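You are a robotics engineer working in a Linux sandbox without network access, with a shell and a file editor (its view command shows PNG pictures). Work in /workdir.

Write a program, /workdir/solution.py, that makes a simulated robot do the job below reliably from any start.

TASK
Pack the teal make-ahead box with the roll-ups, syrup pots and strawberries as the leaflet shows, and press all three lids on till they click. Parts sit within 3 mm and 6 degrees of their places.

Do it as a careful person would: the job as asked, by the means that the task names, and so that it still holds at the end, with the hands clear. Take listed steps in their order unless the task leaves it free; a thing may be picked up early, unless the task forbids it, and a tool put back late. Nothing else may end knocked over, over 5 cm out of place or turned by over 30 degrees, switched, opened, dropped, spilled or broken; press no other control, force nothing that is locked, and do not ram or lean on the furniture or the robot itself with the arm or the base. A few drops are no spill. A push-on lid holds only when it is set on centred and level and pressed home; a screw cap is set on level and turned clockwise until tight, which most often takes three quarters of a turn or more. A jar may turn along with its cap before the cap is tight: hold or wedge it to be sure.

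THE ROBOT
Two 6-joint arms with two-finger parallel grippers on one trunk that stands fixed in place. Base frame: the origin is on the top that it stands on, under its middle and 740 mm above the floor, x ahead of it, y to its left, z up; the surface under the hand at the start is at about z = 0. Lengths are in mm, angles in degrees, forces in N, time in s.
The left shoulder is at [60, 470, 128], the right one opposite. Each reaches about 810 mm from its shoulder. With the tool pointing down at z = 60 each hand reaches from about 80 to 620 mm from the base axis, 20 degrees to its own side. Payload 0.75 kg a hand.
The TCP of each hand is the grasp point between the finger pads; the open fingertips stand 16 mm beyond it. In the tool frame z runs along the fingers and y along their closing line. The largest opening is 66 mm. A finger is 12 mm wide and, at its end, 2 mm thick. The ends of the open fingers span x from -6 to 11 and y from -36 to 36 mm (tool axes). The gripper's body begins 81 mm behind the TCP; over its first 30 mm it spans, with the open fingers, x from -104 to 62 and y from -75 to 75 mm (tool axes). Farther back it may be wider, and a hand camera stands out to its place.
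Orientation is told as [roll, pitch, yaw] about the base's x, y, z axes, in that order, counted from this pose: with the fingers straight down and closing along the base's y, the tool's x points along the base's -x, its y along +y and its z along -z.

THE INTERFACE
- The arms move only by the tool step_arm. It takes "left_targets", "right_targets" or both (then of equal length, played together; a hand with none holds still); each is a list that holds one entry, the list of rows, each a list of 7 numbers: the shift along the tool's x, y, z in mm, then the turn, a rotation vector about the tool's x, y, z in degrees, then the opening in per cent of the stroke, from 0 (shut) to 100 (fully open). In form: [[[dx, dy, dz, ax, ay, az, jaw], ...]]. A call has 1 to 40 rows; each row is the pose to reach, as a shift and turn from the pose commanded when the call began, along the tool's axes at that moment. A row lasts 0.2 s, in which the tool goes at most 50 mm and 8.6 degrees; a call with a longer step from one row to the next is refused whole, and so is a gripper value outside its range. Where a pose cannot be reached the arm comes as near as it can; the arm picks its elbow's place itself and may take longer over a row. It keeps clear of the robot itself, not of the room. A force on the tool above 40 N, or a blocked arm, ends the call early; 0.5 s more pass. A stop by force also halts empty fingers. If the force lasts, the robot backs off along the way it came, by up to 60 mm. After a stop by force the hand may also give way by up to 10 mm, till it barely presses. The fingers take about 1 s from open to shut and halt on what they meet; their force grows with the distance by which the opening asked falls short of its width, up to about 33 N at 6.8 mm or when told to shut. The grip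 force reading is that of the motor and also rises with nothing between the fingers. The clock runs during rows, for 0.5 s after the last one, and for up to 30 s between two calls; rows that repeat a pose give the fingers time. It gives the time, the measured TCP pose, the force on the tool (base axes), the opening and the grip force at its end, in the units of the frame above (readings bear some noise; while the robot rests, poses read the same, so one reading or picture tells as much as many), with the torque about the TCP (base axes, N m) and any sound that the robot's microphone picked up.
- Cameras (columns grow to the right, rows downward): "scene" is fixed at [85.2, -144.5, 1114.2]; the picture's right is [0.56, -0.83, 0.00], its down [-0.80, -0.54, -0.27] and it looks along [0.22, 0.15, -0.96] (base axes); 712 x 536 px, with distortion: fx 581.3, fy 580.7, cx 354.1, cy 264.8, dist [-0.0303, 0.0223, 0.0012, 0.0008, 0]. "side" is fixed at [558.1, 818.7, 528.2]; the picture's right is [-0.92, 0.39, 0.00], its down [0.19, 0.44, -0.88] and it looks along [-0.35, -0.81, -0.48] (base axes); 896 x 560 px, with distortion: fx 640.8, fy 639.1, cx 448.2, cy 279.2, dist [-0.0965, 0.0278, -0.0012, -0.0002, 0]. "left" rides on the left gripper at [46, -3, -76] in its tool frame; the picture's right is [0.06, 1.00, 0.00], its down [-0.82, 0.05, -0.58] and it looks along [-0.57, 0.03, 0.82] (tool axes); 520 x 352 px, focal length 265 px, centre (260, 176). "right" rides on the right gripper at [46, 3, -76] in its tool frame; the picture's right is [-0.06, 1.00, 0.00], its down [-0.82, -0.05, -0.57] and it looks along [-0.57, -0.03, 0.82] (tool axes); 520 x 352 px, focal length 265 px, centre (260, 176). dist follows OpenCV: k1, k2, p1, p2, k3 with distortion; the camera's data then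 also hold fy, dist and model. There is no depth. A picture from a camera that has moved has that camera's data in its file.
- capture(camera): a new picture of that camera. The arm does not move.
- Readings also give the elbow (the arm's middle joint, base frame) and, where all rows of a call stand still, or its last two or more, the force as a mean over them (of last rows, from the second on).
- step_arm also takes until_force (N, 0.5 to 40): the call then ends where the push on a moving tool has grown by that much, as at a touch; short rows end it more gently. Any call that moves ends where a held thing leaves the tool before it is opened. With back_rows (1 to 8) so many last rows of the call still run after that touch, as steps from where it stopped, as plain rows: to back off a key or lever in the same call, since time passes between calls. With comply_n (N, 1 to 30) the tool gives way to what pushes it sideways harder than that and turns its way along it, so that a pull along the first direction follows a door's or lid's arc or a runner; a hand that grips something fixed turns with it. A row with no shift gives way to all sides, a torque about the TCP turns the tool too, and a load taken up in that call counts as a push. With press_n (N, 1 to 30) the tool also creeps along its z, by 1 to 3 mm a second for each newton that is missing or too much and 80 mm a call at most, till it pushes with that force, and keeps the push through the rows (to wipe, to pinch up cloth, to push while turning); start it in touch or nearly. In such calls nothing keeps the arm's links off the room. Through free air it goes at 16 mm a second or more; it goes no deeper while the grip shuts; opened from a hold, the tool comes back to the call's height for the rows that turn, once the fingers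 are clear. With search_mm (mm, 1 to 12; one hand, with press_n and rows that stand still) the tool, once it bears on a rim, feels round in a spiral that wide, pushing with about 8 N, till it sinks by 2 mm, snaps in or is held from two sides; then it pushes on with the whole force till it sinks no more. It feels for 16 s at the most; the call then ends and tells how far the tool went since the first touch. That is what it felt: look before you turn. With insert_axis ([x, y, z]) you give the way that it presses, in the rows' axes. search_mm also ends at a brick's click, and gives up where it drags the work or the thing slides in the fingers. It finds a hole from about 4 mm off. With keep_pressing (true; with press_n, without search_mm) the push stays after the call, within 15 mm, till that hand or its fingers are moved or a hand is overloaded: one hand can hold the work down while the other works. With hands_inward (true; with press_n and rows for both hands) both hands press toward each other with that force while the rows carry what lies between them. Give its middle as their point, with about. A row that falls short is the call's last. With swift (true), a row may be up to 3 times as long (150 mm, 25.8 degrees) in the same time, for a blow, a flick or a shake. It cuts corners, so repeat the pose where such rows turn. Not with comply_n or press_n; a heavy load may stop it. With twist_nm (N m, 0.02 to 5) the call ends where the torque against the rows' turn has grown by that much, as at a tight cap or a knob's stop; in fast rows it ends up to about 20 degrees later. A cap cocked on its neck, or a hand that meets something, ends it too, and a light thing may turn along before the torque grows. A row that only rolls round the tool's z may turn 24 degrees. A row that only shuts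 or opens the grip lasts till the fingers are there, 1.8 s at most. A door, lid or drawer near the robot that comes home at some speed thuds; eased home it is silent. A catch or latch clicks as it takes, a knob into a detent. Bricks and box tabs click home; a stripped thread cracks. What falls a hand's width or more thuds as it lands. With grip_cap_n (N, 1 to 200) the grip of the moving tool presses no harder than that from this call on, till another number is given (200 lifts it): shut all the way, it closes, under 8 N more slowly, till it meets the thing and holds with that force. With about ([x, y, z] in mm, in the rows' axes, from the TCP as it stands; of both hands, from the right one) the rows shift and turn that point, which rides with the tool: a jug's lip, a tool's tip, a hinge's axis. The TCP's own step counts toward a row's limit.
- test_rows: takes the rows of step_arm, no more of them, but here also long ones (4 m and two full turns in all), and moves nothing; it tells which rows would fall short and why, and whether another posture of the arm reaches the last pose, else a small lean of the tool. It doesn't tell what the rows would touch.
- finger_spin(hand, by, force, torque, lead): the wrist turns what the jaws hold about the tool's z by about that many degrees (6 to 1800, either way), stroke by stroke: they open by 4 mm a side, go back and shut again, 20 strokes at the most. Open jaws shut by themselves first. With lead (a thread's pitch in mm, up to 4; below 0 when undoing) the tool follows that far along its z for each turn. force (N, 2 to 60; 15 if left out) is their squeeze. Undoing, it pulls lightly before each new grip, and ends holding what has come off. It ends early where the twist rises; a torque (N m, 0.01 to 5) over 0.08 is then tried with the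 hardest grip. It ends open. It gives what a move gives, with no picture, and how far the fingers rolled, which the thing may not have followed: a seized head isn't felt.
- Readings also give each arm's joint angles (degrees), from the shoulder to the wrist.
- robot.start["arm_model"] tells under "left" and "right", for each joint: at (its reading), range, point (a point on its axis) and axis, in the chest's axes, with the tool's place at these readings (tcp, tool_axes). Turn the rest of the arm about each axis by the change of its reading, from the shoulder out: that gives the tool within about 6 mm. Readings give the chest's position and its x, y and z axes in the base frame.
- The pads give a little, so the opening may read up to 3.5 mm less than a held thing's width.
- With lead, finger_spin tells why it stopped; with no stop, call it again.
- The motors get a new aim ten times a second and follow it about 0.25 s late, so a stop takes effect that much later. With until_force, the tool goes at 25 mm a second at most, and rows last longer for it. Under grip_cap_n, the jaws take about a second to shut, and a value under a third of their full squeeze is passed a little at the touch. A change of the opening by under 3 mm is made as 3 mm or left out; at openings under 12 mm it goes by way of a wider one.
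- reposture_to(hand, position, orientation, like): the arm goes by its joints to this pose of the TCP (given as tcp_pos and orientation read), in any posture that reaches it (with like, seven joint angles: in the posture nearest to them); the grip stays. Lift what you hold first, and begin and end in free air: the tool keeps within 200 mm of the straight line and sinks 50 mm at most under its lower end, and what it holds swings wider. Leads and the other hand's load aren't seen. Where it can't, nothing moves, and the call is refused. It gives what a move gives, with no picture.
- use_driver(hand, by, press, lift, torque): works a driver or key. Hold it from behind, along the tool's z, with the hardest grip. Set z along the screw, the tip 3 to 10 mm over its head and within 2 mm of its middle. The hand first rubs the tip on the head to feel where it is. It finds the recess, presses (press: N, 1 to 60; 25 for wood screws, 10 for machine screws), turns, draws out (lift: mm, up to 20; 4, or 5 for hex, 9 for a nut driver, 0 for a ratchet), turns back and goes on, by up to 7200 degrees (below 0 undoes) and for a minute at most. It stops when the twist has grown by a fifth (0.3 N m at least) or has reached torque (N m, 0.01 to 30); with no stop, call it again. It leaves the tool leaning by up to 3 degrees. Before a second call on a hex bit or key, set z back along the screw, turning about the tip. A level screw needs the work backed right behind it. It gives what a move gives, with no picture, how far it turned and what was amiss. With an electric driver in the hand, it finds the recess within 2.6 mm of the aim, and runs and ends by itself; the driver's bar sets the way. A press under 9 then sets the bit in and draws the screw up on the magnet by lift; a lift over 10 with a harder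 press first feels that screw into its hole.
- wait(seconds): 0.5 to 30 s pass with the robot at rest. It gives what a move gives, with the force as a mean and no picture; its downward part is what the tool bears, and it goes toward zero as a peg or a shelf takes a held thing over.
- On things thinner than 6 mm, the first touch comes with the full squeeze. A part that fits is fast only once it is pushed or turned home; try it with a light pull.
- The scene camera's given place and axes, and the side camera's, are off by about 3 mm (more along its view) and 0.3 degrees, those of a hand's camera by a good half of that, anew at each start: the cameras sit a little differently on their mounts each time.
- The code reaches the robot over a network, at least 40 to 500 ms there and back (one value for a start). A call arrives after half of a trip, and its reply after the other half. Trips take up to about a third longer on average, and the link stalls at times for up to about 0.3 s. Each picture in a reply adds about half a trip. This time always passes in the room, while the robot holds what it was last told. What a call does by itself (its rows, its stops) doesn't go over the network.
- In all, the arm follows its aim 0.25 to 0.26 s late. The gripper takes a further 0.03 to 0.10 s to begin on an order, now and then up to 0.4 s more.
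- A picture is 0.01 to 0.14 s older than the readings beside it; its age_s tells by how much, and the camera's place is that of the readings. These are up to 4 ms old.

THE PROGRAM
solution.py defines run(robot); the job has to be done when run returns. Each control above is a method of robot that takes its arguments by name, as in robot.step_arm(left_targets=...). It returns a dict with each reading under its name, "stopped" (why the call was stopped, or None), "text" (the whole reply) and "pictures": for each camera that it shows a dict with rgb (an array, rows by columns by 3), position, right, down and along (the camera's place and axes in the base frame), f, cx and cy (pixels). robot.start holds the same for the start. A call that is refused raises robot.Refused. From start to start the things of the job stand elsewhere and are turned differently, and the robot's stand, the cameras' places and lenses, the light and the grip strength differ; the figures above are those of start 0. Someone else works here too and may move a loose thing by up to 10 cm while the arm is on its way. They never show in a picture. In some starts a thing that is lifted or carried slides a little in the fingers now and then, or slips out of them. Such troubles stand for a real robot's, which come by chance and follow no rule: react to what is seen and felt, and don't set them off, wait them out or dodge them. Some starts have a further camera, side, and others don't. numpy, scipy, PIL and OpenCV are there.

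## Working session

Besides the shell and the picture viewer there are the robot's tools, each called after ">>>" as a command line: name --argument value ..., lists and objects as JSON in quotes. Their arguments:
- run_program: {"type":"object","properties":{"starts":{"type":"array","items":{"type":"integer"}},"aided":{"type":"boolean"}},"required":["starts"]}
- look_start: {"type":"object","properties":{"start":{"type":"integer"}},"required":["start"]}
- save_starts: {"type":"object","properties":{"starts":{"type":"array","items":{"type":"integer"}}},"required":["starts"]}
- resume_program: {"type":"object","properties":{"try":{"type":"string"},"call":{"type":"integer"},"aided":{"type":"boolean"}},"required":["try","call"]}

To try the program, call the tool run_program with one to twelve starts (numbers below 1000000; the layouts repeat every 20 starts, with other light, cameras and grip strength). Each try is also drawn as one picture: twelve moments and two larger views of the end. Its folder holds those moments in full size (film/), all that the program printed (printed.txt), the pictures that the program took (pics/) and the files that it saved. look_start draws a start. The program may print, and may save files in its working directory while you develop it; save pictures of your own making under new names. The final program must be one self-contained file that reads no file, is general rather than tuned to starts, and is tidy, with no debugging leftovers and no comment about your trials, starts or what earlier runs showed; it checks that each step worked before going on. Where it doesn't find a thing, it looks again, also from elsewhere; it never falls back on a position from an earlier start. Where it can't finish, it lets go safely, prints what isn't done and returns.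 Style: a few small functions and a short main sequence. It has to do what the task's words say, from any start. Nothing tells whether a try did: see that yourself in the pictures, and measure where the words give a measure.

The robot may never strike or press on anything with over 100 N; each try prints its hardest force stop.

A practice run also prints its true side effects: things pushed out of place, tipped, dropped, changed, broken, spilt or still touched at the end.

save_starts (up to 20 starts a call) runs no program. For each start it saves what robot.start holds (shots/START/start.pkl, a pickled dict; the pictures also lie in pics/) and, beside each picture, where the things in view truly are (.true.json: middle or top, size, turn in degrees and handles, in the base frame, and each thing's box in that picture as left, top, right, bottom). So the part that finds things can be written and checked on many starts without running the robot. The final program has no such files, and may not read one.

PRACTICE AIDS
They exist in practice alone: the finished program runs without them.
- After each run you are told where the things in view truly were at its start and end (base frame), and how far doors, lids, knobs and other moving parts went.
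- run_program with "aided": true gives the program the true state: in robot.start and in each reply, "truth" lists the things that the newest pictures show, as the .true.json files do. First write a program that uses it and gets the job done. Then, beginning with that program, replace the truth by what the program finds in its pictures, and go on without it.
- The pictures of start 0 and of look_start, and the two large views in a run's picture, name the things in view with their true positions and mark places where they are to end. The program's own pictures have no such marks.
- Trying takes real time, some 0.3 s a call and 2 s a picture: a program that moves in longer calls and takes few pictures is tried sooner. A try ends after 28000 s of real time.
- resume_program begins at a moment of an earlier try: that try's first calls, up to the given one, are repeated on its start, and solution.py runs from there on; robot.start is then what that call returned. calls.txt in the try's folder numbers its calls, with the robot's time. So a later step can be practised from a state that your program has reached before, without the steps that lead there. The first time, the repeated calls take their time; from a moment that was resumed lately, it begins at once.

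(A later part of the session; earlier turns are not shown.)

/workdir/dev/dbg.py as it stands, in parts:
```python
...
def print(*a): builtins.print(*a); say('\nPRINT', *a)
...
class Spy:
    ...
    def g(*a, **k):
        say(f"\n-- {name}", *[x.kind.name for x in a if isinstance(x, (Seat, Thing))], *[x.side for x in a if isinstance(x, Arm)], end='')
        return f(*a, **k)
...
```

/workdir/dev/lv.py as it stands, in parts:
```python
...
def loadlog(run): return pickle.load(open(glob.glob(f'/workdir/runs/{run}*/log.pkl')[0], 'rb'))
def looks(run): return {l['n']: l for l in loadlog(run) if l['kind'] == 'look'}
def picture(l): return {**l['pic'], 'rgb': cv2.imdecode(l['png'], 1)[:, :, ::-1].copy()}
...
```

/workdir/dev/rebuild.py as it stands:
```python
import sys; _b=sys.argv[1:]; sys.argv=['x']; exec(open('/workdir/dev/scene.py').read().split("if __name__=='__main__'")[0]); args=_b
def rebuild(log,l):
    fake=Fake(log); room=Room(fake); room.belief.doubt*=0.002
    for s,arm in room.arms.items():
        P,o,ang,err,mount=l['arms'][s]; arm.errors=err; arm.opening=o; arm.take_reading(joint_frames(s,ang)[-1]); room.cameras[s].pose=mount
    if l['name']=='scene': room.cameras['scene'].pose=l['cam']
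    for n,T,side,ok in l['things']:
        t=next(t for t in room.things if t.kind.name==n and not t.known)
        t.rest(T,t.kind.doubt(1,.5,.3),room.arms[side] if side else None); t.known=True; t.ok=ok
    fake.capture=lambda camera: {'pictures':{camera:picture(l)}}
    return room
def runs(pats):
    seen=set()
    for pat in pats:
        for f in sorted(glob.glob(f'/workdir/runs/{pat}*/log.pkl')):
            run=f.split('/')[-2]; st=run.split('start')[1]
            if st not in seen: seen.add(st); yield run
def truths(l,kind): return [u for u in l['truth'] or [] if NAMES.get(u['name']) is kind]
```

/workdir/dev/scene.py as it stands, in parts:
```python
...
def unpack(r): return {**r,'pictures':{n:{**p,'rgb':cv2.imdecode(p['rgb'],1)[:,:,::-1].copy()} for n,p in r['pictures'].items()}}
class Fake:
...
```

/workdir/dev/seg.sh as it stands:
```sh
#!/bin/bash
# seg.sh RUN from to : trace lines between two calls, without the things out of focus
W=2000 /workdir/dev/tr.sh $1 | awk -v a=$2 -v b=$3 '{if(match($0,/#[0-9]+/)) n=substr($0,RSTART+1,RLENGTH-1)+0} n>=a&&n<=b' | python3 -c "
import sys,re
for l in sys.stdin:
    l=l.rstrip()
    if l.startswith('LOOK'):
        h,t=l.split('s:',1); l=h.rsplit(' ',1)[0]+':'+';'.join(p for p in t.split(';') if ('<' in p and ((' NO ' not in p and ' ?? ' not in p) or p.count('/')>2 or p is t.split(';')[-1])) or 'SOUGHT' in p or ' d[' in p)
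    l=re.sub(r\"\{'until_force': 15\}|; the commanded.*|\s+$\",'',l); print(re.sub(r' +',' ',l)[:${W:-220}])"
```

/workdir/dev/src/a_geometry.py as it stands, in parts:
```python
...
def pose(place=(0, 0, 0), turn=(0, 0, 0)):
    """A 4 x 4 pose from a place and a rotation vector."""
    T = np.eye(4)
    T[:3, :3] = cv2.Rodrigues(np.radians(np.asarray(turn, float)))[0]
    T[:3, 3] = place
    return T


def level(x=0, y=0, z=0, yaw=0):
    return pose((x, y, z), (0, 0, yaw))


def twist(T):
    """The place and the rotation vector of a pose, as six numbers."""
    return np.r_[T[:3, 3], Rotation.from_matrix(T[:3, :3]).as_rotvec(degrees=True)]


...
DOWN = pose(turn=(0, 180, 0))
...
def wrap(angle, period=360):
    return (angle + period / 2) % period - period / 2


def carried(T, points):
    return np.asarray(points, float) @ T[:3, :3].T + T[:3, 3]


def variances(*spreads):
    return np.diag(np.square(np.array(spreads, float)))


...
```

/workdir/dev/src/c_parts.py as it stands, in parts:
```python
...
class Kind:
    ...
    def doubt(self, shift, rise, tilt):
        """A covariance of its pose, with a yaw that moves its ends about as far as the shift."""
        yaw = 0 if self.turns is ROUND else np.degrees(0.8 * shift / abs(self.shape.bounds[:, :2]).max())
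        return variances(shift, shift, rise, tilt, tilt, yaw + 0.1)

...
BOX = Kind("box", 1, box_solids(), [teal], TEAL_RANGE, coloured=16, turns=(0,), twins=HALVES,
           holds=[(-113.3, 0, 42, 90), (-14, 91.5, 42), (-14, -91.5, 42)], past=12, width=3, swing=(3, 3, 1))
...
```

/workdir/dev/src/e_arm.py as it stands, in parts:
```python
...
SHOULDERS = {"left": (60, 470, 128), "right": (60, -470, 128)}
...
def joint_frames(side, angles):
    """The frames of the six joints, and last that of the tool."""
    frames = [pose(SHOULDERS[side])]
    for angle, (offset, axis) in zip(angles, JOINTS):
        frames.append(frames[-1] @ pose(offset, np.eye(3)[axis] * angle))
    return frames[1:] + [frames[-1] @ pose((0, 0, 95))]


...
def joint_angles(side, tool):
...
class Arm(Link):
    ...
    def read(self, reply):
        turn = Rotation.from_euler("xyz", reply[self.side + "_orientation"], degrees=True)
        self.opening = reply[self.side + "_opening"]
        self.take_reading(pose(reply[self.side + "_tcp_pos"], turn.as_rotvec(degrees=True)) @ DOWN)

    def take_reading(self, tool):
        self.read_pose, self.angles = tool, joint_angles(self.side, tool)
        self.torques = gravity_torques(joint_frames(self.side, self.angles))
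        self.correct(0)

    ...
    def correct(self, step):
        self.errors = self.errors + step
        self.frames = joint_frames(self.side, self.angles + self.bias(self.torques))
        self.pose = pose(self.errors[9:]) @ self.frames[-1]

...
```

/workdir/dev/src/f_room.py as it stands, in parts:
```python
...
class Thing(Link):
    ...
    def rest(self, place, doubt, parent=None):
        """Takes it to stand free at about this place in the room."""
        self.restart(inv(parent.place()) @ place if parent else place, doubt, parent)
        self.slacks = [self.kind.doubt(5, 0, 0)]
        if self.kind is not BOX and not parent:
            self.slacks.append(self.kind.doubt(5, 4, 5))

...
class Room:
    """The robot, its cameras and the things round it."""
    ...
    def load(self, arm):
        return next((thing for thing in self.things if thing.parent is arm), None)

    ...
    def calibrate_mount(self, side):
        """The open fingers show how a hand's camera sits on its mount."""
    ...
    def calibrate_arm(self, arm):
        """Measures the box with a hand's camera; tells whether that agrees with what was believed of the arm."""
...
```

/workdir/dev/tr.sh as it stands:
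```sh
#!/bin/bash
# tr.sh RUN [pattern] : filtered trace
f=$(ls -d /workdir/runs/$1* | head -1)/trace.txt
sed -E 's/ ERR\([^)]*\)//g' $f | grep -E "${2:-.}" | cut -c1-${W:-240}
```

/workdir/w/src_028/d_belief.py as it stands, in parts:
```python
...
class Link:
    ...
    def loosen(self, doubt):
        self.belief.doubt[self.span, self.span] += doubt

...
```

```bash
cd /workdir; cat > dev/calrep.py <<'E'
exec(open('/workdir/dev/rebuild.py').read())
np.set_printoptions(precision=1,suppress=True,linewidth=200)
BOX.vague=float(args[0])
for run in args[1:]:
    log=loadlog(run); L=[l for l in log if l['kind']=='look']; fake=Fake(log); room=Room(fake)
    caps=[l for l in log if l['kind']=='capture'][:2]
    for c in caps:
        r=unpack(c['r']); room.arms[c['camera']].read(r); fake.capture=lambda camera: r; room.calibrate_mount(c['camera'])
    for n,T,side,ok in L[0]['things']:
        t=next(t for t in room.things if t.kind.name==n and not t.known); t.rest(T,t.kind.doubt(5,.4,.2)); t.known=True; t.rough=t is not room.box
    cal=[int(x.split()[1]) for x in open(f'/workdir/runs/{run}/trace.txt') if 'CAL <' in x]
    s=run[-2:]; cnt={'left':0,'right':0}
    f0=Room.fit
    for n in cal:
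        l=L[n-1]; side=l['name']; arm=room.arms[side]
        if cnt[side]>=4: continue
        fake.capture=lambda camera: {'pictures':{camera:picture(l)}}
        arm.loosen(variances(*[0.02] * 6, 0, 0, 0, 0.1, 0.1, 0.1) * 3)
        sc=[]
        def spy(s_,*a): f=f0(s_,*a); sc.append(f); return f
        Room.fit=spy; ok=room.calibrate_arm(arm); Room.fit=f0; room.box.known=True
        cnt[side]=cnt[side]+1 if ok else 1
        s+=f" {side[0]}{str(ok)[0]} {sc[0].score:.2f}/{sc[0].surprise:.0f}>{sc[1].score:.2f}"
    # compare tool poses with the run's late calibration
    late=L[len(L)*2//3]
    for side,arm in room.arms.items():
        d=[]
        for P in (level(200,0,60,-90),level(330,300*np.sign(SHOULDERS[side][1]),30,0)):
            ang=joint_angles(side,P@DOWN); arm.take_reading(joint_frames(side,ang)[-1]); A=arm.pose.copy(); e=arm.errors
            arm.errors=late['arms'][side][3]; arm.correct(0); B=arm.pose.copy(); arm.errors=e
            d.append(np.r_[(A-B)[:3,3],norm(twist(inv(B)@A)[3:])])
        s+=f'\n      {side[0]} {d[0]} {d[1]}' if side=='left' else f' {side[0]} {d[0]} {d[1]}'
    print(s,flush=True)
E
export OMP_NUM_THREADS=1 OPENBLAS_NUM_THREADS=1; R=$(for r in 41 43 46 50 52 53 54 55 56 57; do echo 029_start$r; done); (python3 dev/calrep.py 0 $R > w/c0.txt & python3 dev/calrep.py 0.01 $R > w/c1.txt; wait); cat w/c0.txt; echo; cat w/c1.txt
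```

```text
Traceback (most recent call last):
  File "/workdir/dev/calrep.py", line 8, in <module>
    r=unpack(c['r']); room.arms[c['camera']].read(r); fake.capture=lambda camera: r; room.calibrate_mount(c['camera'])
                      ~~~~~~~~~~~~~~~~~~~~~~~~~~~^^^
  File "/workdir/dev/src/e_arm.py", line 75, in read
    turn = Rotation.from_euler("xyz", reply[self.side + "_orientation"], degrees=True)
                                      ~~~~~^^^^^^^^^^^^^^^^^^^^^^^^^^^^
KeyError: 'left_orientation'
Traceback (most recent call last):
  File "/workdir/dev/calrep.py", line 8, in <module>
    r=unpack(c['r']); room.arms[c['camera']].read(r); fake.capture=lambda camera: r; room.calibrate_mount(c['camera'])
                      ~~~~~~~~~~~~~~~~~~~~~~~~~~~^^^
  File "/workdir/dev/src/e_arm.py", line 75, in read
    turn = Rotation.from_euler("xyz", reply[self.side + "_orientation"], degrees=True)
                                      ~~~~~^^^^^^^^^^^^^^^^^^^^^^^^^^^^
KeyError: 'left_orientation'
```

```bash
cd /workdir; sed -i "s/room.arms\[c\['camera'\]\].read(r); //" dev/calrep.py; export OMP_NUM_THREADS=1 OPENBLAS_NUM_THREADS=1; R=$(for r in 41 43 46 50 52 53 54 55 56 57; do echo 029_start$r; done); (python3 dev/calrep.py 0 $R > w/c0.txt & python3 dev/calrep.py 0.01 $R > w/c1.txt; wait); cat w/c0.txt; echo; cat w/c1.txt
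```

```text
41 lT 0.74/1>0.74 lT 0.68/3>0.74 lT 0.80/7>0.81 lT 0.79/1>0.78 rT 0.77/7>0.77 rT 0.82/5>0.84 rT 0.83/1>0.83 rT 0.66/8>0.68
      l [1.9 2.  0.8 0.3] [-0.8  3.7  0.4  0.2] r [ 2.3  2.6 -1.5  0.6] [ 3.3  1.4 -0.2  0.7]
43 lT 0.70/2>0.70 lT 0.64/2>0.69 lT 0.74/13>0.74 lT 0.64/12>0.68 rT 0.90/5>0.90 rT 0.80/3>0.87 rT 0.83/5>0.86 rT 0.73/4>0.76
      l [ 2.4  2.6 -0.8  0.3] [-0.7  2.7  0.5  0.2] r [ 1.3  4.4 -0.7  0.2] [ 2.4  3.2 -0.5  0.2]
46 lT 0.73/2>0.74 lT 0.70/3>0.74 lT 0.76/9>0.76 lT 0.73/3>0.75 rT 0.84/3>0.83 rT 0.84/3>0.89 rT 0.88/10>0.90 rT 0.77/2>0.77
      l [1.4 1.7 1.2 0.5] [0.5 1.8 0.6 0.5] r [-1.3  0.9 -1.5  0.3] [-0.2  0.1 -1.7  0.3]
50 lT 0.65/1>0.64 lT 0.65/8>0.66 lT 0.63/3>0.65 lT 0.62/8>0.66 rT 0.75/3>0.75 rT 0.68/2>0.70 rT 0.67/0>0.69 rT 0.73/7>0.76
      l [ 1.4 -0.2 -0.6  0.4] [0.9 1.1 0.3 0.3] r [ 1.5 -0.4  0.2  0.4] [ 0.6 -1.1  0.1  0.4]
52 lT 0.71/1>0.72 lF 0.58/4>0.85 lT 0.83/0>0.83 lT 0.65/1>0.61 lT 0.72/2>0.72 rT 0.79/4>0.80 rT 0.80/3>0.83 rT 0.74/4>0.76 rT 0.80/3>0.88
      l [0.1 1.7 0.5 0.5] [ 0.6  2.3 -0.7  0.5] r [3.5 0.9 0.1 0.4] [ 3.6 -0.4 -0.6  0.5]
53 lT 0.83/1>0.83 lT 0.81/2>0.81 lT 0.80/0>0.80 lT 0.62/3>0.56 rT 0.73/3>0.74 rF 0.22/5>0.68 rT 0.59/0>0.58 rT 0.71/3>0.71 rF 0.49/7>0.74 rT 0.66/4>0.69 rT 0.60/1>0.60 rT 0.66/8>0.70
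      l [-0.7 -0.8 -0.2  0.5] [ 1.6 -0.9  0.   0.5] r [ 1.7 -0.6  0.3  1. ] [ 2.5 -0.6  1.   1.3]
54 lT 0.73/1>0.73 lT 0.71/6>0.71 lT 0.71/0>0.71 lT 0.67/1>0.69 rT 0.67/2>0.67 rT 0.76/4>0.77 rT 0.75/5>0.76 rF 0.63/22>0.77 rT 0.76/18>0.72 rT 0.75/2>0.78 rT 0.78/0>0.81
      l [-2.3 -1.9 -0.6  0.5] [ 0.9 -1.7  0.4  0.6] r [ 3.4 -0.2  2.5  0.6] [1.  0.1 2.8 0.6]
55 lT 0.76/2>0.76 lT 0.83/7>0.83 lT 0.85/3>0.85 lT 0.81/2>0.83 rT 0.61/3>0.68 rF 0.44/3>0.79 rT 0.78/4>0.78 rT 0.51/10>0.54 rF 0.20/6>0.70 rT 0.72/13>0.79 rT 0.77/2>0.80 rT 0.56/12>0.62
      l [-1.1 -2.8  0.3  0.7] [ 0.8 -2.8 -0.   0.7] r [-5.   6.   2.1  0.6] [1.4 5.3 0.9 0.4]
56 lT 0.75/1>0.75 lT 0.83/5>0.83 lT 0.83/1>0.82 lT 0.83/1>0.83 rT 0.90/4>0.90 rT 0.82/1>0.86 rT 0.82/0>0.87 rT 0.81/3>0.83
      l [-1.2 -1.1  0.1  0.3] [ 0.8 -0.7  0.1  0.3] r [ 2.1 -0.5  0.1  0.4] [ 0.6 -1.   0.1  0.5]
57 lT 0.89/1>0.89 lT 0.83/1>0.82 lT 0.83/1>0.84 lT 0.68/1>0.71 rT 0.74/6>0.74 rT 0.57/17>0.53 rT 0.60/3>0.62 rT 0.75/14>0.78
      l [ 1.2 -0.3  1.2  0.3] [0.6 0.7 1.6 0.4] r [-0.1  2.1  1.6  0.6] [-0.   2.   0.7  0.6]

41 lT 0.74/1>0.74 lT 0.70/2>0.74 lT 0.81/3>0.80 lT 0.79/2>0.79 rT 0.77/6>0.77 rT 0.82/4>0.84 rT 0.85/2>0.85 rT 0.66/3>0.68
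      l [-0.6  0.2  0.9  0.3] [-0.6  1.4 -0.   0.1] r [ 1.1  1.4 -0.8  0.5] [ 1.3  0.9 -0.7  0.7]
43 lT 0.70/2>0.70 lT 0.69/1>0.69 lT 0.74/8>0.74 lT 0.66/5>0.69 rT 0.90/5>0.90 rT 0.82/2>0.87 rT 0.85/4>0.86 rT 0.74/2>0.76
      l [0.7 1.3 0.3 0.1] [-0.6  1.1  0.8  0.1] r [ 1.4  3.7 -0.1  0.3] [ 1.6  2.8 -0.6  0.4]
46 lT 0.72/2>0.73 lT 0.71/3>0.73 lT 0.76/9>0.76 lT 0.73/1>0.75 rT 0.84/3>0.84 rT 0.85/3>0.89 rT 0.87/1>0.90 rT 0.77/1>0.78
      l [-0.1  1.2  1.7  0.4] [-0.2  0.9  0.6  0.4] r [-2.6  0.3 -0.9  0.3] [-1.9  0.1 -1.7  0.3]
50 lT 0.75/1>0.75 lT 0.65/12>0.66 lT 0.65/3>0.65 lT 0.63/4>0.65 rT 0.75/4>0.75 rT 0.68/2>0.70 rT 0.67/0>0.69 rT 0.77/7>0.76
      l [-1.5 -1.2 -0.   0.4] [ 0.  -0.3  0.3  0.4] r [ 1.3 -0.6 -1.   0.5] [ 0.3 -1.1 -0.5  0.6]
52 lT 0.71/1>0.72 lT 0.83/13>0.85 lT 0.81/1>0.83 lT 0.65/2>0.62 rT 0.79/4>0.80 rT 0.81/2>0.84 rT 0.76/3>0.76 rT 0.88/1>0.87
      l [-2.1  5.   4.3  0.8] [-3.8  4.1  0.6  0.7] r [-4.   1.4  0.7  0.8] [-0.8  2.3 -0.4  0.7]
53 lT 0.83/1>0.83 lT 0.81/2>0.81 lT 0.80/0>0.80 lT 0.62/1>0.56 rT 0.73/3>0.74 rF 0.51/17>0.68 rT 0.59/1>0.58 rT 0.70/2>0.71 rT 0.70/15>0.74
      l [-0.7 -0.6  0.4  0.7] [ 1.2 -0.8 -0.   0.7] r [ 5.1 -3.4  4.4  1.5] [ 1.2 -3.8  2.5  1.3]
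54 lT 0.74/1>0.74 lT 0.71/6>0.70 lT 0.70/0>0.71 lT 0.68/1>0.70 rT 0.67/2>0.67 rT 0.76/2>0.80 rT 0.74/4>0.78 rT 0.76/13>0.77
      l [-0.9 -1.2 -2.3  0.4] [ 0.8 -0.8 -0.7  0.5] r [-0.4  1.6  1.4  0.8] [0.2 3.2 1.7 0.7]
55 lT 0.76/2>0.76 lT 0.83/5>0.83 lT 0.85/1>0.86 lT 0.82/2>0.84 rT 0.69/3>0.61 rT 0.78/10>0.79 rT 0.78/4>0.79 rT 0.55/5>0.56
      l [ 4.2 -1.8  0.7  0.3] [ 2.9 -0.2 -0.3  0.3] r [1.9 2.4 2.3 0.5] [ 2.   0.7 -0.1  0.3]
56 lT 0.75/1>0.75 lT 0.83/5>0.83 lT 0.83/1>0.82 lT 0.83/1>0.83 rT 0.90/4>0.90 rT 0.86/3>0.87 rT 0.84/1>0.86 rT 0.82/1>0.83
      l [-0.  -1.4  0.3  0.2] [ 1.3 -0.5  0.5  0.1] r [ 2.1  0.1 -0.7  0.5] [ 0.7 -0.6 -0.1  0.6]
57 lT 0.89/1>0.89 lT 0.82/1>0.82 lT 0.84/1>0.84 lT 0.68/1>0.71 rT 0.73/5>0.74 rT 0.55/9>0.57 rT 0.55/4>0.61 rT 0.77/5>0.78
      l [-4.5 -1.3  0.6  0.8] [-1.7 -2.   0.7  0.8] r [-7.4  0.3  1.   1.3] [-5.6  3.  -0.3  1. ]
```

```bash
cd /workdir; W=200 dev/tr.sh 029_start41 'CHECK roll|CHECK rack|-- fill|shift' | sed -n 4,60p; python3 dev/score.py 029_start41
```

```text
-- fill rack
CHECK rack False offset [337.     0.44   0.17] tries 0 rel [-322.   227.8    0.2    0.2   -0.1 -180. ]
CHECK rack True offset [1.2  0.57 0.21] tries 1 rel [  -0.8    0.9    0.2    0.2   -0.2 -180. ] TRUE in box (-55.0 1.0 4.0 | 0.0 tilt 0.0) 0
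-- fill roll-up
CHECK roll-up False offset [176.93   2.1    0.15] tries 0 rel [ 166.8 -197.1    2.    -0.     0.1    0.1]
CHECK roll-up True offset [0.66 0.51 0.18] tries 1 rel [ 0.6 -0.5  0.5  0.1 -0.   0.2] TRUE in box (-55.0 -63.0 21.0 | 0.0 tilt 0.0) 13
-- fill roll-up
CHECK roll-up False offset [171.55   2.14   0.19] tries 0 rel [ 167.5 -124.1    2.1   -0.     0.1    0.2]
CHECK roll-up True offset [1.44 0.87 0.54] tries 1 rel [-1.  -3.3  0.5  0.   0.4 -0.3] TRUE in box (-52.0 64.0 21.0 | 0.0 tilt 0.0) 13
CHECK rack False offset [2.05 0.83 0.2 ] tries 1 rel [ -1.3   1.7   0.5  -0.    0.3 179.8] TRUE in box (-55.0 1.0 4.0 | 0.0 tilt 0.0) 0
-- fill rack
CHECK rack False offset [1.84 0.97 0.22] tries 1 rel [ -1.4   1.4   0.6  -0.    0.4 179.8] TRUE in box (-55.0 1.0 4.0 | 0.0 tilt 0.0) 0
-- shift rack left
CHECK rack True offset [0.54 1.2  0.57] tries 2 rel [  0.3  -0.4   0.3   0.2   0.9 179.7] TRUE in box (-53.0 -1.0 4.0 | 0.0 tilt 0.0) 0
-- fill roll-up
CHECK roll-up False offset [187.6    2.21   0.52] tries 0 rel [ 169.1 -270.8    2.1   -0.     0.1    0.5]
CHECK roll-up True offset [0.36 0.76 0.1 ] tries 1 rel [-0.3  0.4  0.8 -0.   0.  -0.1] TRUE in box (-53.0 -27.0 21.0 | 0.0 tilt 0.0) 13
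-- fill roll-up
CHECK roll-up False offset [187.41   2.27   0.3 ] tries 0 rel [ 168.3 -275.     2.1    0.     0.2    0.2]
CHECK roll-up True offset [0.2  0.73 0.18] tries 1 rel [ 0.   0.7  0.6 -0.   0.2  0. ] TRUE in box (-53.0 25.0 21.0 | 0.0 tilt 0.0) 13
-- fill syrup pot
-- fill syrup pot
-- fill pot lid
-- fill pot lid
-- fill strawberry
CHECK roll-up False offset [ 2.53 -0.03  1.27] tries 1 rel [-2.4 -2.2 -0.9 -0.1  1.  -0.8] TRUE in box (-51.0 62.0 21.0 | 0.0 tilt 0.0) 13
-- fill roll-up
CHECK roll-up True offset [ 1.95 -0.1   1.47] tries 1 rel [ 1.9  1.4 -0.9 -0.1  1.   1.1] TRUE in box (-51.0 62.0 21.0 | 0.0 tilt 0.0) 13
-- fill strawberry
-- fill box lid
029_start41  divid: 1.3 divid: 2.5 rack: 1.4 roll-: 1.5 1.5 3.1! 1.1 pot: 1.4 0.6 lid: 0.6 2.4 straw: 1.4 1.2 lid: 0.0
```

```bash
cd /workdir; W=200 dev/seg.sh 029_start41 560 590; cat dev/score.py
```

```text
 #560 t=960 l (230.5 -36.2 28.0 | 91.3 tilt 0.2) o40.6 F[0.3, -3.3, -1.8] g4.3 miss [-0.6 -0.1 -1.1]
-- let_go strawberry box left
 #561 t=966 l (228.4 -37.3 29.7 | 90.8 tilt 0.6) o48.6 F[1.0, -3.7, -0.3] g0.1
 #562 t=968 l (229.3 -37.1 97.2 | 91.1 tilt 0.6) o48.8 F[0.1, 0.0, -1.5] g0.0 miss [ 1.2 -0.3 1.2]
-- approach strawberry right
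 #563 t=972 l (306.8 160.7 210.8 | 70.0 tilt 31.9) o65.7 F[1.8, -1.4, 0.1] g0.0 miss [ 1.4 0.1 -0.2]
 #564 t=974 r (228.5 -66.7 138.9 | -90.2 tilt 0.2) o66.0 F[-0.6, -4.1, -0.9] g0.0 miss [ 0.4 -0.4 1.1]
LOOK 223 #565 right: box <0.87/0.81/6 0.87/0.81/3>; strawberry <0.84/0.84/2 0.87/0.87/0> d[ 1.2 0.8 0.2 -0. 0.1 1.5]
 #566 t=977 r (229.8 -31.8 95.8 | -88.4 tilt 0.3) o66.0 F[-2.0, -3.3, -0.6] g0.1 miss [-0.5 -0.3 -0.2]
LOOK 224 #567 right: box <0.73/0.71/5 0.79/0.74/4>; strawberry <0.83/0.83/0 0.83/0.83/0>
LOOK 225 #568 left: box <0.77/0.76/7 0.77/0.78/1>
CHECK strawberry True offset [1.49 0.54 2.25] tries 1 rel [-1.3 -0.7 0.5 0. 0.2 2.2] TRUE in box (38.0 46.0 4.3 | 91.0 tilt 0.0) 0
CHECK roll-up False offset [ 2.53 -0.03 1.27] tries 1 rel [-2.4 -2.2 -0.9 -0.1 1. -0.8] TRUE in box (-51.0 62.0 21.0 | 0.0 tilt 0.0) 13
-- fill roll-up
-- approach roll-up left
 #569 t=982 r (322.0 -136.5 212.6 | -70.0 tilt 32.1) o66.0 F[3.2, 1.8, 0.1] g0.1 miss [-0.3 0.7 1.1]
 #570 t=985 l (230.0 97.4 134.1 | 89.2 tilt 10.7) o65.7 F[-1.0, 2.2, -0.2] g0.1 miss [ 1.2 -0.9 0.2]
LOOK 226 #571 left: box <0.86/0.80/1 0.88/0.79/1>; rack <0.78/0.71/4 0.83/0.78/1>; roll-up NO <0.32/0.32/4 0.60/0.58/0>
 #572 t=987 l (235.6 63.4 95.5 | 89.4 tilt 10.7) o65.7 F[-0.7, 2.3, -0.1] g0.1 miss [-0.2 0.3 -0.2]
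LOOK 227 #573 left: box <0.86/0.81/1 0.88/0.83/0>; rack <0.98/0.93/1 1.00/0.94/0>; roll-up NO <0.29/0.30/1 0.56/0.57/0>
LOOK 228 #574 right: box <0.92/0.78/2 0.90/0.80/1>; rack <0.65/0.54/0 0.65/0.55/0>; roll-up <0.11/0.11/0 0.92/0.92/1> d[ 4.3 3.6 0. 0. -0. 1.8]
CHECK roll-up True offset [ 1.95 -0.1 1.47] tries 1 rel [ 1.9 1.4 -0.9 -0.1 1. 1.1] TRUE in box (-51.0 62.0 21.0 | 0.0 tilt 0.0) 13
-- fill strawberry
-- approach strawberry left
 #575 t=992 r (211.6 -228.6 210.8 | -69.9 tilt 31.9) o66.0 F[2.3, 2.0, 0.7] g0.0 miss [ 0. -0.5 -0.7]
 #576 t=996 l (285.9 259.4 139.6 | 1.9 tilt 0.4) o65.7 F[0.7, -1.5, 0.3] g0.1 miss [ 0.1 -0.5 0.5]
LOOK 229 #577 left: strawberry <0.97/0.97/0 0.98/0.98/0>
 #578 t=998 l (250.9 259.2 96.8 | 1.7 tilt 0.2) o65.7 F[1.0, -1.5, 0.1] g0.2 miss [0.1 0.4 0.8]
LOOK 230 #579 left: strawberry <0.98/0.98/1 0.98/0.98/0>
CHECK strawberry False offset [315.63 1.13 88.55] tries 0 rel [117.4 293. 1.1 0. 0. -88.6]
-- grasp strawberry left
 #580 t=1000 l (250.6 258.8 96.7 | 2.1 tilt 0.2) o59.7 F[0.9, -0.4, 0.5] g0.0
 #581 t=1003 l (249.4 259.2 58.3 | 1.6 tilt 0.1) o59.7 F[-0.1, 0.1, 1.5] g0.0 miss [-1.4 0.4 -0.7]
LOOK 231 #582 left: strawberry <0.97/0.97/1 0.96/0.96/0>
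 #583 t=1006 l (250.2 258.8 27.1 | 1.6 tilt 0.3) o59.7 F[0.6, 0.7, 1.7] g0.1 miss [-0.5 -0. -0.5]
 #584 t=1008 l (250.1 258.9 26.1 | 1.6 tilt 0.2) o40.4 F[-0.2, -0.8, 3.9] g5.2 {'grip_cap_n': 5}
 #585 t=1010 l (250.2 258.9 50.0 | 1.6 tilt 0.3) o40.4 F[0.7, 0.2, -1.8] g5.3 miss [ 0.1 0.1 -1.1]
LOOK 232 #586 left: strawberry <0.85/0.85/2 0.87/0.87/1>
-- insert strawberry left
-- carry strawberry left
 #587 t=1013 l (250.7 257.6 102.1 | 1.7 tilt 0.4) o40.4 F[0.2, -0.1, -2.5] g5.2 miss [-0.2 0.5 -0.3]
 #588 t=1018 l (138.5 -37.6 101.3 | 91.0 tilt 0.2) o40.4 F[-0.2, 4.2, -0.7] g4.9 miss [ 0.7 0.2 -1.1]
LOOK 233 #589 left: box <1.00/0.87/2 1.00/0.89/0>; roll-up d[-3.9 -0.3 0.1 -0. -0.1 -0.1]; strawberry <0.90/0.90/0 0.89/0.89/0>
LOOK 234 #590 right: box <0.84/0.73/1 0.84/0.73/1>; strawberry <0.58/0.58/2 0.59/0.59/1>
"""score.py RUNPREFIX: end errors of the parts in the box's frame, from the last truth of an aided run"""
import sys; a=sys.argv[1:]; sys.argv=['x']; exec(open('/workdir/dev/lv.py').read().split("if __name__")[0])
G={'long divider':[(9,0,90)],'short divider':[(61.5,0,0)],'roll-up rack':[(-54,0,0)],'french toast roll-up':[(-54,y,0) for y in (64.15,-64.15,26.1,-26.1)],'syrup pot':[(83.5,47,None),(83.5,-47,None)],
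   'syrup pot lid':[(83.5,47,None),(83.5,-47,None)],'garnish strawberry':[(36.8,47,90),(36.8,-47,90)],'make-ahead box lid':[(0,0,0)]}
for pat in a:
  for f in sorted(glob.glob(f'/workdir/runs/{pat}*/log.pkl')):
    run=f.split('/')[-2]; L=[l for l in looks(run).values() if l['truth'] and any(t['name']=='make-ahead box' for t in l['truth'])]
    if not L: continue
    l=max(L[-6:],key=lambda l:len(l['truth'])); b=[t for t in l['truth'] if t['name']=='make-ahead box'][0]; B=inv(level(*b['centre'],b['yaw'])); s=''
    for n,gs in G.items():
        s+=' '+n.split()[-1][:5]+':'
        for t in l['truth']:
            if t['name']==n:
                p=carried(B,t['centre']); g=min(gs,key=lambda g:norm(p[:2]-g[:2])); e=norm(p[:2]-g[:2]); y=0 if g[2] is None else wrap(t['yaw']-b['yaw']-g[2],180)
                s+=' %.1f'%e+('/%.0f°'%y if abs(y)>3.5 else '')+('!' if e>2.7 or abs(y)>5.5 else '')
    print(run,s)
```

```bash
cd /workdir; cat > dev/stats.py <<'E'
"""stats.py RUNPREFIX...: signed end errors in the box's frame"""
import sys; a=sys.argv[1:]; sys.argv=['x']; exec(open('/workdir/dev/lv.py').read().split("if __name__")[0])
np.set_printoptions(precision=2,suppress=True,linewidth=200)
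G={'long divider':[(9,0,90)],'short divider':[(61.5,0,0)],'roll-up rack':[(-54,0,0)],'french toast roll-up':[(-54,y,0) for y in (64.15,-64.15,26.1,-26.1)],'syrup pot':[(83.5,47,None),(83.5,-47,None)],
   'garnish strawberry':[(36.8,47,90),(36.8,-47,90)],'make-ahead box lid':[(0,0,0)]}
E={}
for pat in a:
  for f in sorted(glob.glob(f'/workdir/runs/{pat}*/log.pkl')):
    run=f.split('/')[-2]; c=f'/workdir/w/end_{run}.pkl'
    if not os.path.exists(c):
        L=[l for l in looks(run).values() if l['truth'] and any(t['name']=='make-ahead box' for t in l['truth'])]
        pickle.dump(max(L[-6:],key=lambda l:len(l['truth']))['truth'] if L else None,open(c,'wb'))
    tr=pickle.load(open(c,'rb'))
    if not tr: continue
    b=[t for t in tr if t['name']=='make-ahead box'][0]; B=inv(level(*b['centre'],b['yaw'])); rack=None
    for n,gs in G.items():
        for t in tr:
            if t['name']==n:
                p=carried(B,t['centre']); g=min(gs,key=lambda g:norm(p[:2]-g[:2])); e=p[:2]-g[:2]; y=0 if g[2] is None else wrap(t['yaw']-b['yaw']-g[2],180)
                if norm(e)>8: continue
                E.setdefault((n,g[1]),[]).append((*e,y))
                if 'rack' in n: rack=e
                if 'toast' in n and rack is not None: E.setdefault(('roll rel rack',g[1]),[]).append((*(e-rack),y))
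for k,v in sorted(E.items()):
    v=np.array(v); r=norm(v[:,:2],axis=1); print('%-22s %6.1f n%d'%(*k,len(v)),'mean',v.mean(0),'sd',v.std(0),'top',np.sort(r)[-4:])
E
sed -i '2s/import sys;/import sys,os;/' dev/stats.py; python3 dev/stats.py 026 027 028 029
```

```text
french toast roll-up    -64.2 n34 mean [-0.24 -0.37  0.26] sd [1.39 1.35 0.44] top [2.72 3.12 3.21 3.85]
french toast roll-up    -26.1 n34 mean [-0.47 -0.7   0.  ] sd [1.31 1.2  0.54] top [2.49 3.   3.13 4.03]
french toast roll-up     26.1 n34 mean [-0.31 -1.07  0.09] sd [1.14 1.17 0.45] top [2.65 2.9  3.47 4.1 ]
french toast roll-up     64.2 n34 mean [-0.82 -0.61  0.12] sd [1.42 1.16 0.58] top [3.15 3.31 3.73 4.  ]
garnish strawberry      -47.0 n29 mean [-0.14  0.9   0.17] sd [0.93 0.74 4.67] top [2.01 2.01 2.11 2.2 ]
garnish strawberry       47.0 n29 mean [ 0.11 -0.37 -0.28] sd [1.01 0.64 0.94] top [2.01 2.06 2.06 2.31]
long divider              0.0 n35 mean [-1.   -0.13  0.09] sd [0.72 0.57 0.28] top [2. 2. 2. 2.]
make-ahead box lid        0.0 n29 mean [ 0.48 -0.15  0.07] sd [1.04 0.97 0.36] top [2.24 2.83 2.83 3.61]
roll rel rack           -64.2 n34 mean [ 0.15 -0.23  0.26] sd [1.   0.67 0.44] top [2.07 2.17 2.17 2.2 ]
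roll rel rack           -26.1 n34 mean [-0.08 -0.57  0.  ] sd [0.79 0.52 0.54] top [1.55 1.79 1.79 1.79]
roll rel rack            26.1 n34 mean [ 0.09 -0.93  0.09] sd [0.64 0.62 0.45] top [1.71 2.14 2.17 2.33]
roll rel rack            64.2 n34 mean [-0.43 -0.48  0.12] sd [0.89 0.79 0.58] top [2.14 2.41 2.41 3.32]
roll-up rack              0.0 n34 mean [-0.39 -0.14  0.15] sd [0.91 0.99 0.43] top [2.01 2.24 2.24 3.16]
short divider             0.0 n34 mean [-1.15 -0.08  0.15] sd [0.73 0.59 0.55] top [2.49 2.5  2.5  2.66]
syrup pot               -47.0 n30 mean [-1.22  0.53  0.  ] sd [0.49 0.65 0.  ] top [2.02 2.21 2.35 2.77]
syrup pot                47.0 n31 mean [-0.96  0.27  0.  ] sd [0.64 0.71 0.  ] top [1.8  1.96 1.96 2.28]
```

```bash
cd /workdir; ls start0/pics runs/029_start41 runs/029_start41/film; cat start0/pics/000_scene.json | head -c 1500; ls shots/1/pics; python3 -c "
import json;t=json.load(open('/workdir/shots/1/pics/'+[f for f in __import__('os').listdir('/workdir/shots/1/pics') if 'scene.true' in f][0]));print(json.dumps(t)[:2500])"
```

```text
runs/029_start41:
calls.txt
film
film.png
log.pkl
pics
printed.txt
solution.py
trace.txt

runs/029_start41/film:
00_0s.png
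01_52s.png
02_97s.png
03_141s.png
04_197s.png
05_281s.png
06_390s.png
07_535s.png
08_743s.png
09_869s.png
10_1019s.png
11_1132s.png

start0/pics:
000_left.json
000_left.png
000_right.json
000_right.png
000_scene.json
000_scene.png
000_side.json
000_side.png
{"position": [85.2, -144.5, 1114.2], "right": [0.562, -0.8271, 0.0], "down": [-0.796, -0.5409, -0.2718], "along": [0.2248, 0.1527, -0.9624], "f": 581.3, "cx": 354.1, "cy": 264.8, "fy": 580.7, "dist": [-0.0303, 0.0223, 0.0012, 0.0008, 0], "model": "radial", "age_s": 0.087}000_left.json
000_left.png
000_left.true.json
000_right.json
000_right.png
000_right.true.json
000_scene.json
000_scene.png
000_scene.true.json
000_side.json
000_side.png
000_side.true.json
{"time_s": 0.0, "things": [{"name": "make-ahead box", "centre": [362.0, -19.0, 28.0], "size": [230.0, 186.0, 56.0], "yaw": -93.0, "tilt": 0, "foot_top_z": [0.0, 56.0], "box": [342, 175, 474, 282]}, {"name": "long divider", "centre": [130.0, -268.0, 23.0], "size": [177.0, 12.0, 46.0], "yaw": -130.0, "tilt": 0, "foot_top_z": [0.0, 46.0], "box": [514, 316, 609, 382]}, {"name": "short divider", "centre": [243.0, -225.0, 27.0], "size": [100.0, 4.0, 46.0], "yaw": -90.0, "tilt": 0, "foot_top_z": [4.0, 50.0], "box": [497, 281, 559, 292]}, {"name": "roll-up rack", "centre": [410.0, 380.0, 24.0], "size": [108.0, 172.0, 40.0], "yaw": -90.0, "tilt": 0, "foot_top_z": [4.0, 45.0], "box": [157, 195, 218, 264]}, {"name": "french toast roll-up", "centre": [484.0, 225.0, 22.0], "size": [95.0, 25.0, 26.0], "yaw": -90.0, "tilt": 6, "foot_top_z": [8.0, 36.0], "box": [245, 166, 297, 182]}, {"name": "french toast roll-up", "centre": [428.0, 225.0, 22.0], "size": [95.0, 25.0, 26.0], "yaw": -90.0, "tilt": 6, "foot_top_z": [8.0, 36.0], "box": [245, 195, 298, 210]}, {"name": "french toast roll-up",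 "centre": [372.0, 225.0, 22.0], "size": [95.0, 25.0, 26.0], "yaw": -90.0, "tilt": 6, "foot_top_z": [8.0, 36.0], "box": [244, 223, 298, 239]}, {"name": "french toast roll-up", "centre": [316.0, 225.0, 22.0], "size": [95.0, 25.0, 26.0], "yaw": -90.0, "tilt": 6, "foot_top_z": [8.0, 36.0], "box": [244, 253, 299, 269]}, {"name": "syrup pot", "centre": [240.0, 425.0, 21.0], "size": [42.0, 42.0, 33.0], "yaw": 82.0, "tilt": 0, "foot_top_z": [4.0, 37.0], "box": [145, 293, 173, 320]}, {"name": "garnish strawberry", "centre": [253.0, 260.0, 21.0], "size": [43.0, 33.0, 32.0], "yaw": -90.0, "tilt": 0, "foot_top_z": [5.0, 37.0], "box": [241, 286, 267, 305]}, {"name": "syrup pot", "centre": [260.0, 335.0, 21.0], "size": [42.0, 42.0, 33.0], "yaw": -90.0, "tilt": 0, "foot_top_z": [5.0, 38.0], "box": [196, 280, 223, 306]}, {"name": "garnish strawberry", "centre": [253.0, 185.0, 21.0], "size": [43.0, 33.0, 32.0], "yaw": -90.0, "tilt": 0, "foot_top_z": [5.0, 37.0], "box": [284, 284, 308, 303]}, {"name": "syrup pot lid", "centre": [245.0, -345.0, 9.0], "size": [48.0, 48.0, 10.0], "yaw": -90.0, "tilt": 0, "foot_top_z": [4.0, 15.0], "box": [576, 271, 606, 298]}, {"name": "syrup pot lid", "centre": [261.0, -447.0, 9.0], "size": [48.0, 48.0, 10.0], "yaw": 12.0, "tilt": 0, "foot_top_z": [4.0, 15.0]}, {"name": "make-ahead box lid", "centre": [415.0, -315.0, 18.0], "size": [237.0, 193.0, 27.0], "yaw": -90.0, "tilt":
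```

View /workdir/start0/pics/000_scene.png

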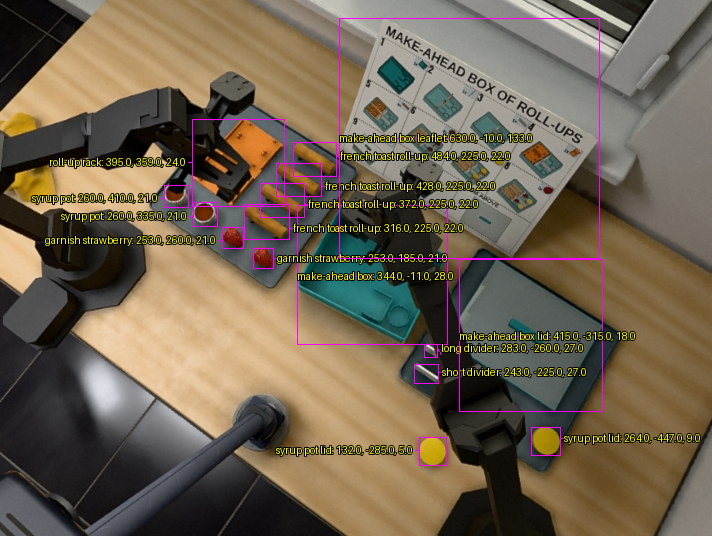

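```bash
cd /workdir; python3 dev/stats.py 029; python3 dev/score.py 029
```

```text
french toast roll-up    -64.2 n9 mean [-0.2  -0.44  0.11] sd [1.4  1.24 0.31] top [2.16 2.22 2.22 2.39]
french toast roll-up    -26.1 n9 mean [-0.21 -1.16 -0.22] sd [1.11 0.78 0.42] top [1.9  2.02 2.03 2.46]
french toast roll-up     26.1 n9 mean [ 0.06 -1.24 -0.11] sd [0.93 0.86 0.31] top [2.1  2.22 2.33 2.65]
french toast roll-up     64.2 n9 mean [-0.15 -0.62  0.  ] sd [1.54 0.82 0.47] top [1.9  2.24 2.37 3.12]
garnish strawberry      -47.0 n9 mean [0.   1.23 0.56] sd [0.95 0.62 0.5 ] top [1.93 1.93 2.01 2.01]
garnish strawberry       47.0 n9 mean [ 0.08 -0.42 -0.56] sd [1.06 0.5  0.83] top [1.21 1.28 1.56 2.06]
long divider              0.0 n9 mean [-1.    0.24  0.11] sd [0.67 0.48 0.31] top [1.31 1.31 2.   2.  ]
make-ahead box lid        0.0 n9 mean [ 0.22 -0.11  0.  ] sd [0.64 0.87 0.47] top [1.   1.   1.41 2.24]
roll rel rack           -64.2 n9 mean [ 0.03 -0.08  0.11] sd [1.1  0.78 0.31] top [1.13 1.15 2.17 2.2 ]
roll rel rack           -26.1 n9 mean [ 0.02 -0.8  -0.22] sd [0.79 0.32 0.42] top [1.06 1.35 1.35 1.79]
roll rel rack            26.1 n9 mean [ 0.29 -0.88 -0.11] sd [0.52 0.41 0.31] top [1.19 1.19 1.22 1.46]
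roll rel rack            64.2 n9 mean [ 0.08 -0.26  0.  ] sd [0.83 0.74 0.47] top [1.01 1.15 1.15 2.41]
roll-up rack              0.0 n9 mean [-0.23 -0.36 -0.11] sd [1.04 0.65 0.31] top [1.41 1.46 1.46 2.01]
short divider             0.0 n9 mean [-1.27  0.08 -0.11] sd [0.63 0.57 0.57] top [1.5  1.76 1.84 2.49]
syrup pot               -47.0 n9 mean [-1.37  0.37  0.  ] sd [0.44 0.71 0.  ] top [1.5  1.8  2.02 2.35]
syrup pot                47.0 n9 mean [-0.61  0.04  0.  ] sd [0.84 0.54 0.  ] top [1.12 1.73 1.76 1.76]
029_start41  divid: 1.3 divid: 2.5 rack: 1.4 roll-: 1.5 1.5 3.1! 1.1 pot: 1.4 0.6 lid: 0.6 2.4 straw: 1.4 1.2 lid: 0.0
029_start43  divid: 258.6/-88°! divid: 197.5! rack: 334.1! roll-: 186.6! 178.3! 178.0! 174.5! pot: 524.1! 425.1! lid: 277.6! 343.1! straw: 306.4/-88°! 233.5/-88°! lid: 314.3!
029_start46  divid: 1.0 divid: 1.5 rack: 2.0 roll-: 0.6 2.5 1.9 2.4 pot: 1.4 0.8 lid: 0.8 1.4 straw: 1.5 1.0 lid: 0.0
029_start50  divid: 1.0 divid: 0.5 rack: 1.0 roll-: 1.5 0.9 1.5 2.0 pot: 1.5 0.5 lid: 0.5 1.5 straw: 2.0 1.6 lid: 1.0
029_start52  divid: 1.0 divid: 1.1 rack: 1.0 roll-: 2.1 1.9 1.5 1.3 pot: 1.1 0.5 lid: 1.1 1.1 straw: 2.0 0.2 lid: 1.0
029_start53  divid: 2.0 divid: 1.5 rack: 1.4 roll-: 2.3 1.9 1.0 2.1 pot: 1.8 1.1 lid: 1.1 1.8 straw: 0.8 1.3 lid: 0.0
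029_start54  divid: 0.2 divid: 0.5 rack: 1.5 roll-: 2.2 2.0 2.4 2.2 pot: 1.4 1.8 lid: 1.8 2.4 straw: 1.5 0.6 lid: 1.0
029_start55  divid: 1.0 divid: 1.5 rack: 1.5 roll-: 2.7 2.0 2.2 2.2 pot: 2.0 1.8 lid: 1.8 2.0 straw: 1.9 1.2 lid: 1.0
029_start56  divid: 2.0 divid: 1.8 rack: 1.0 roll-: 1.3 1.8 1.2 1.5 pot: 2.4 1.7 lid: 2.4 1.7 straw: 1.7 1.2 lid: 1.4
029_start57  divid: 1.3 divid: 1.8 rack: 0.1 roll-: 0.5 1.1 0.2 2.2 pot: 1.4 0.6 lid: 1.6 1.4 straw: 1.9 2.1 lid: 2.2
```

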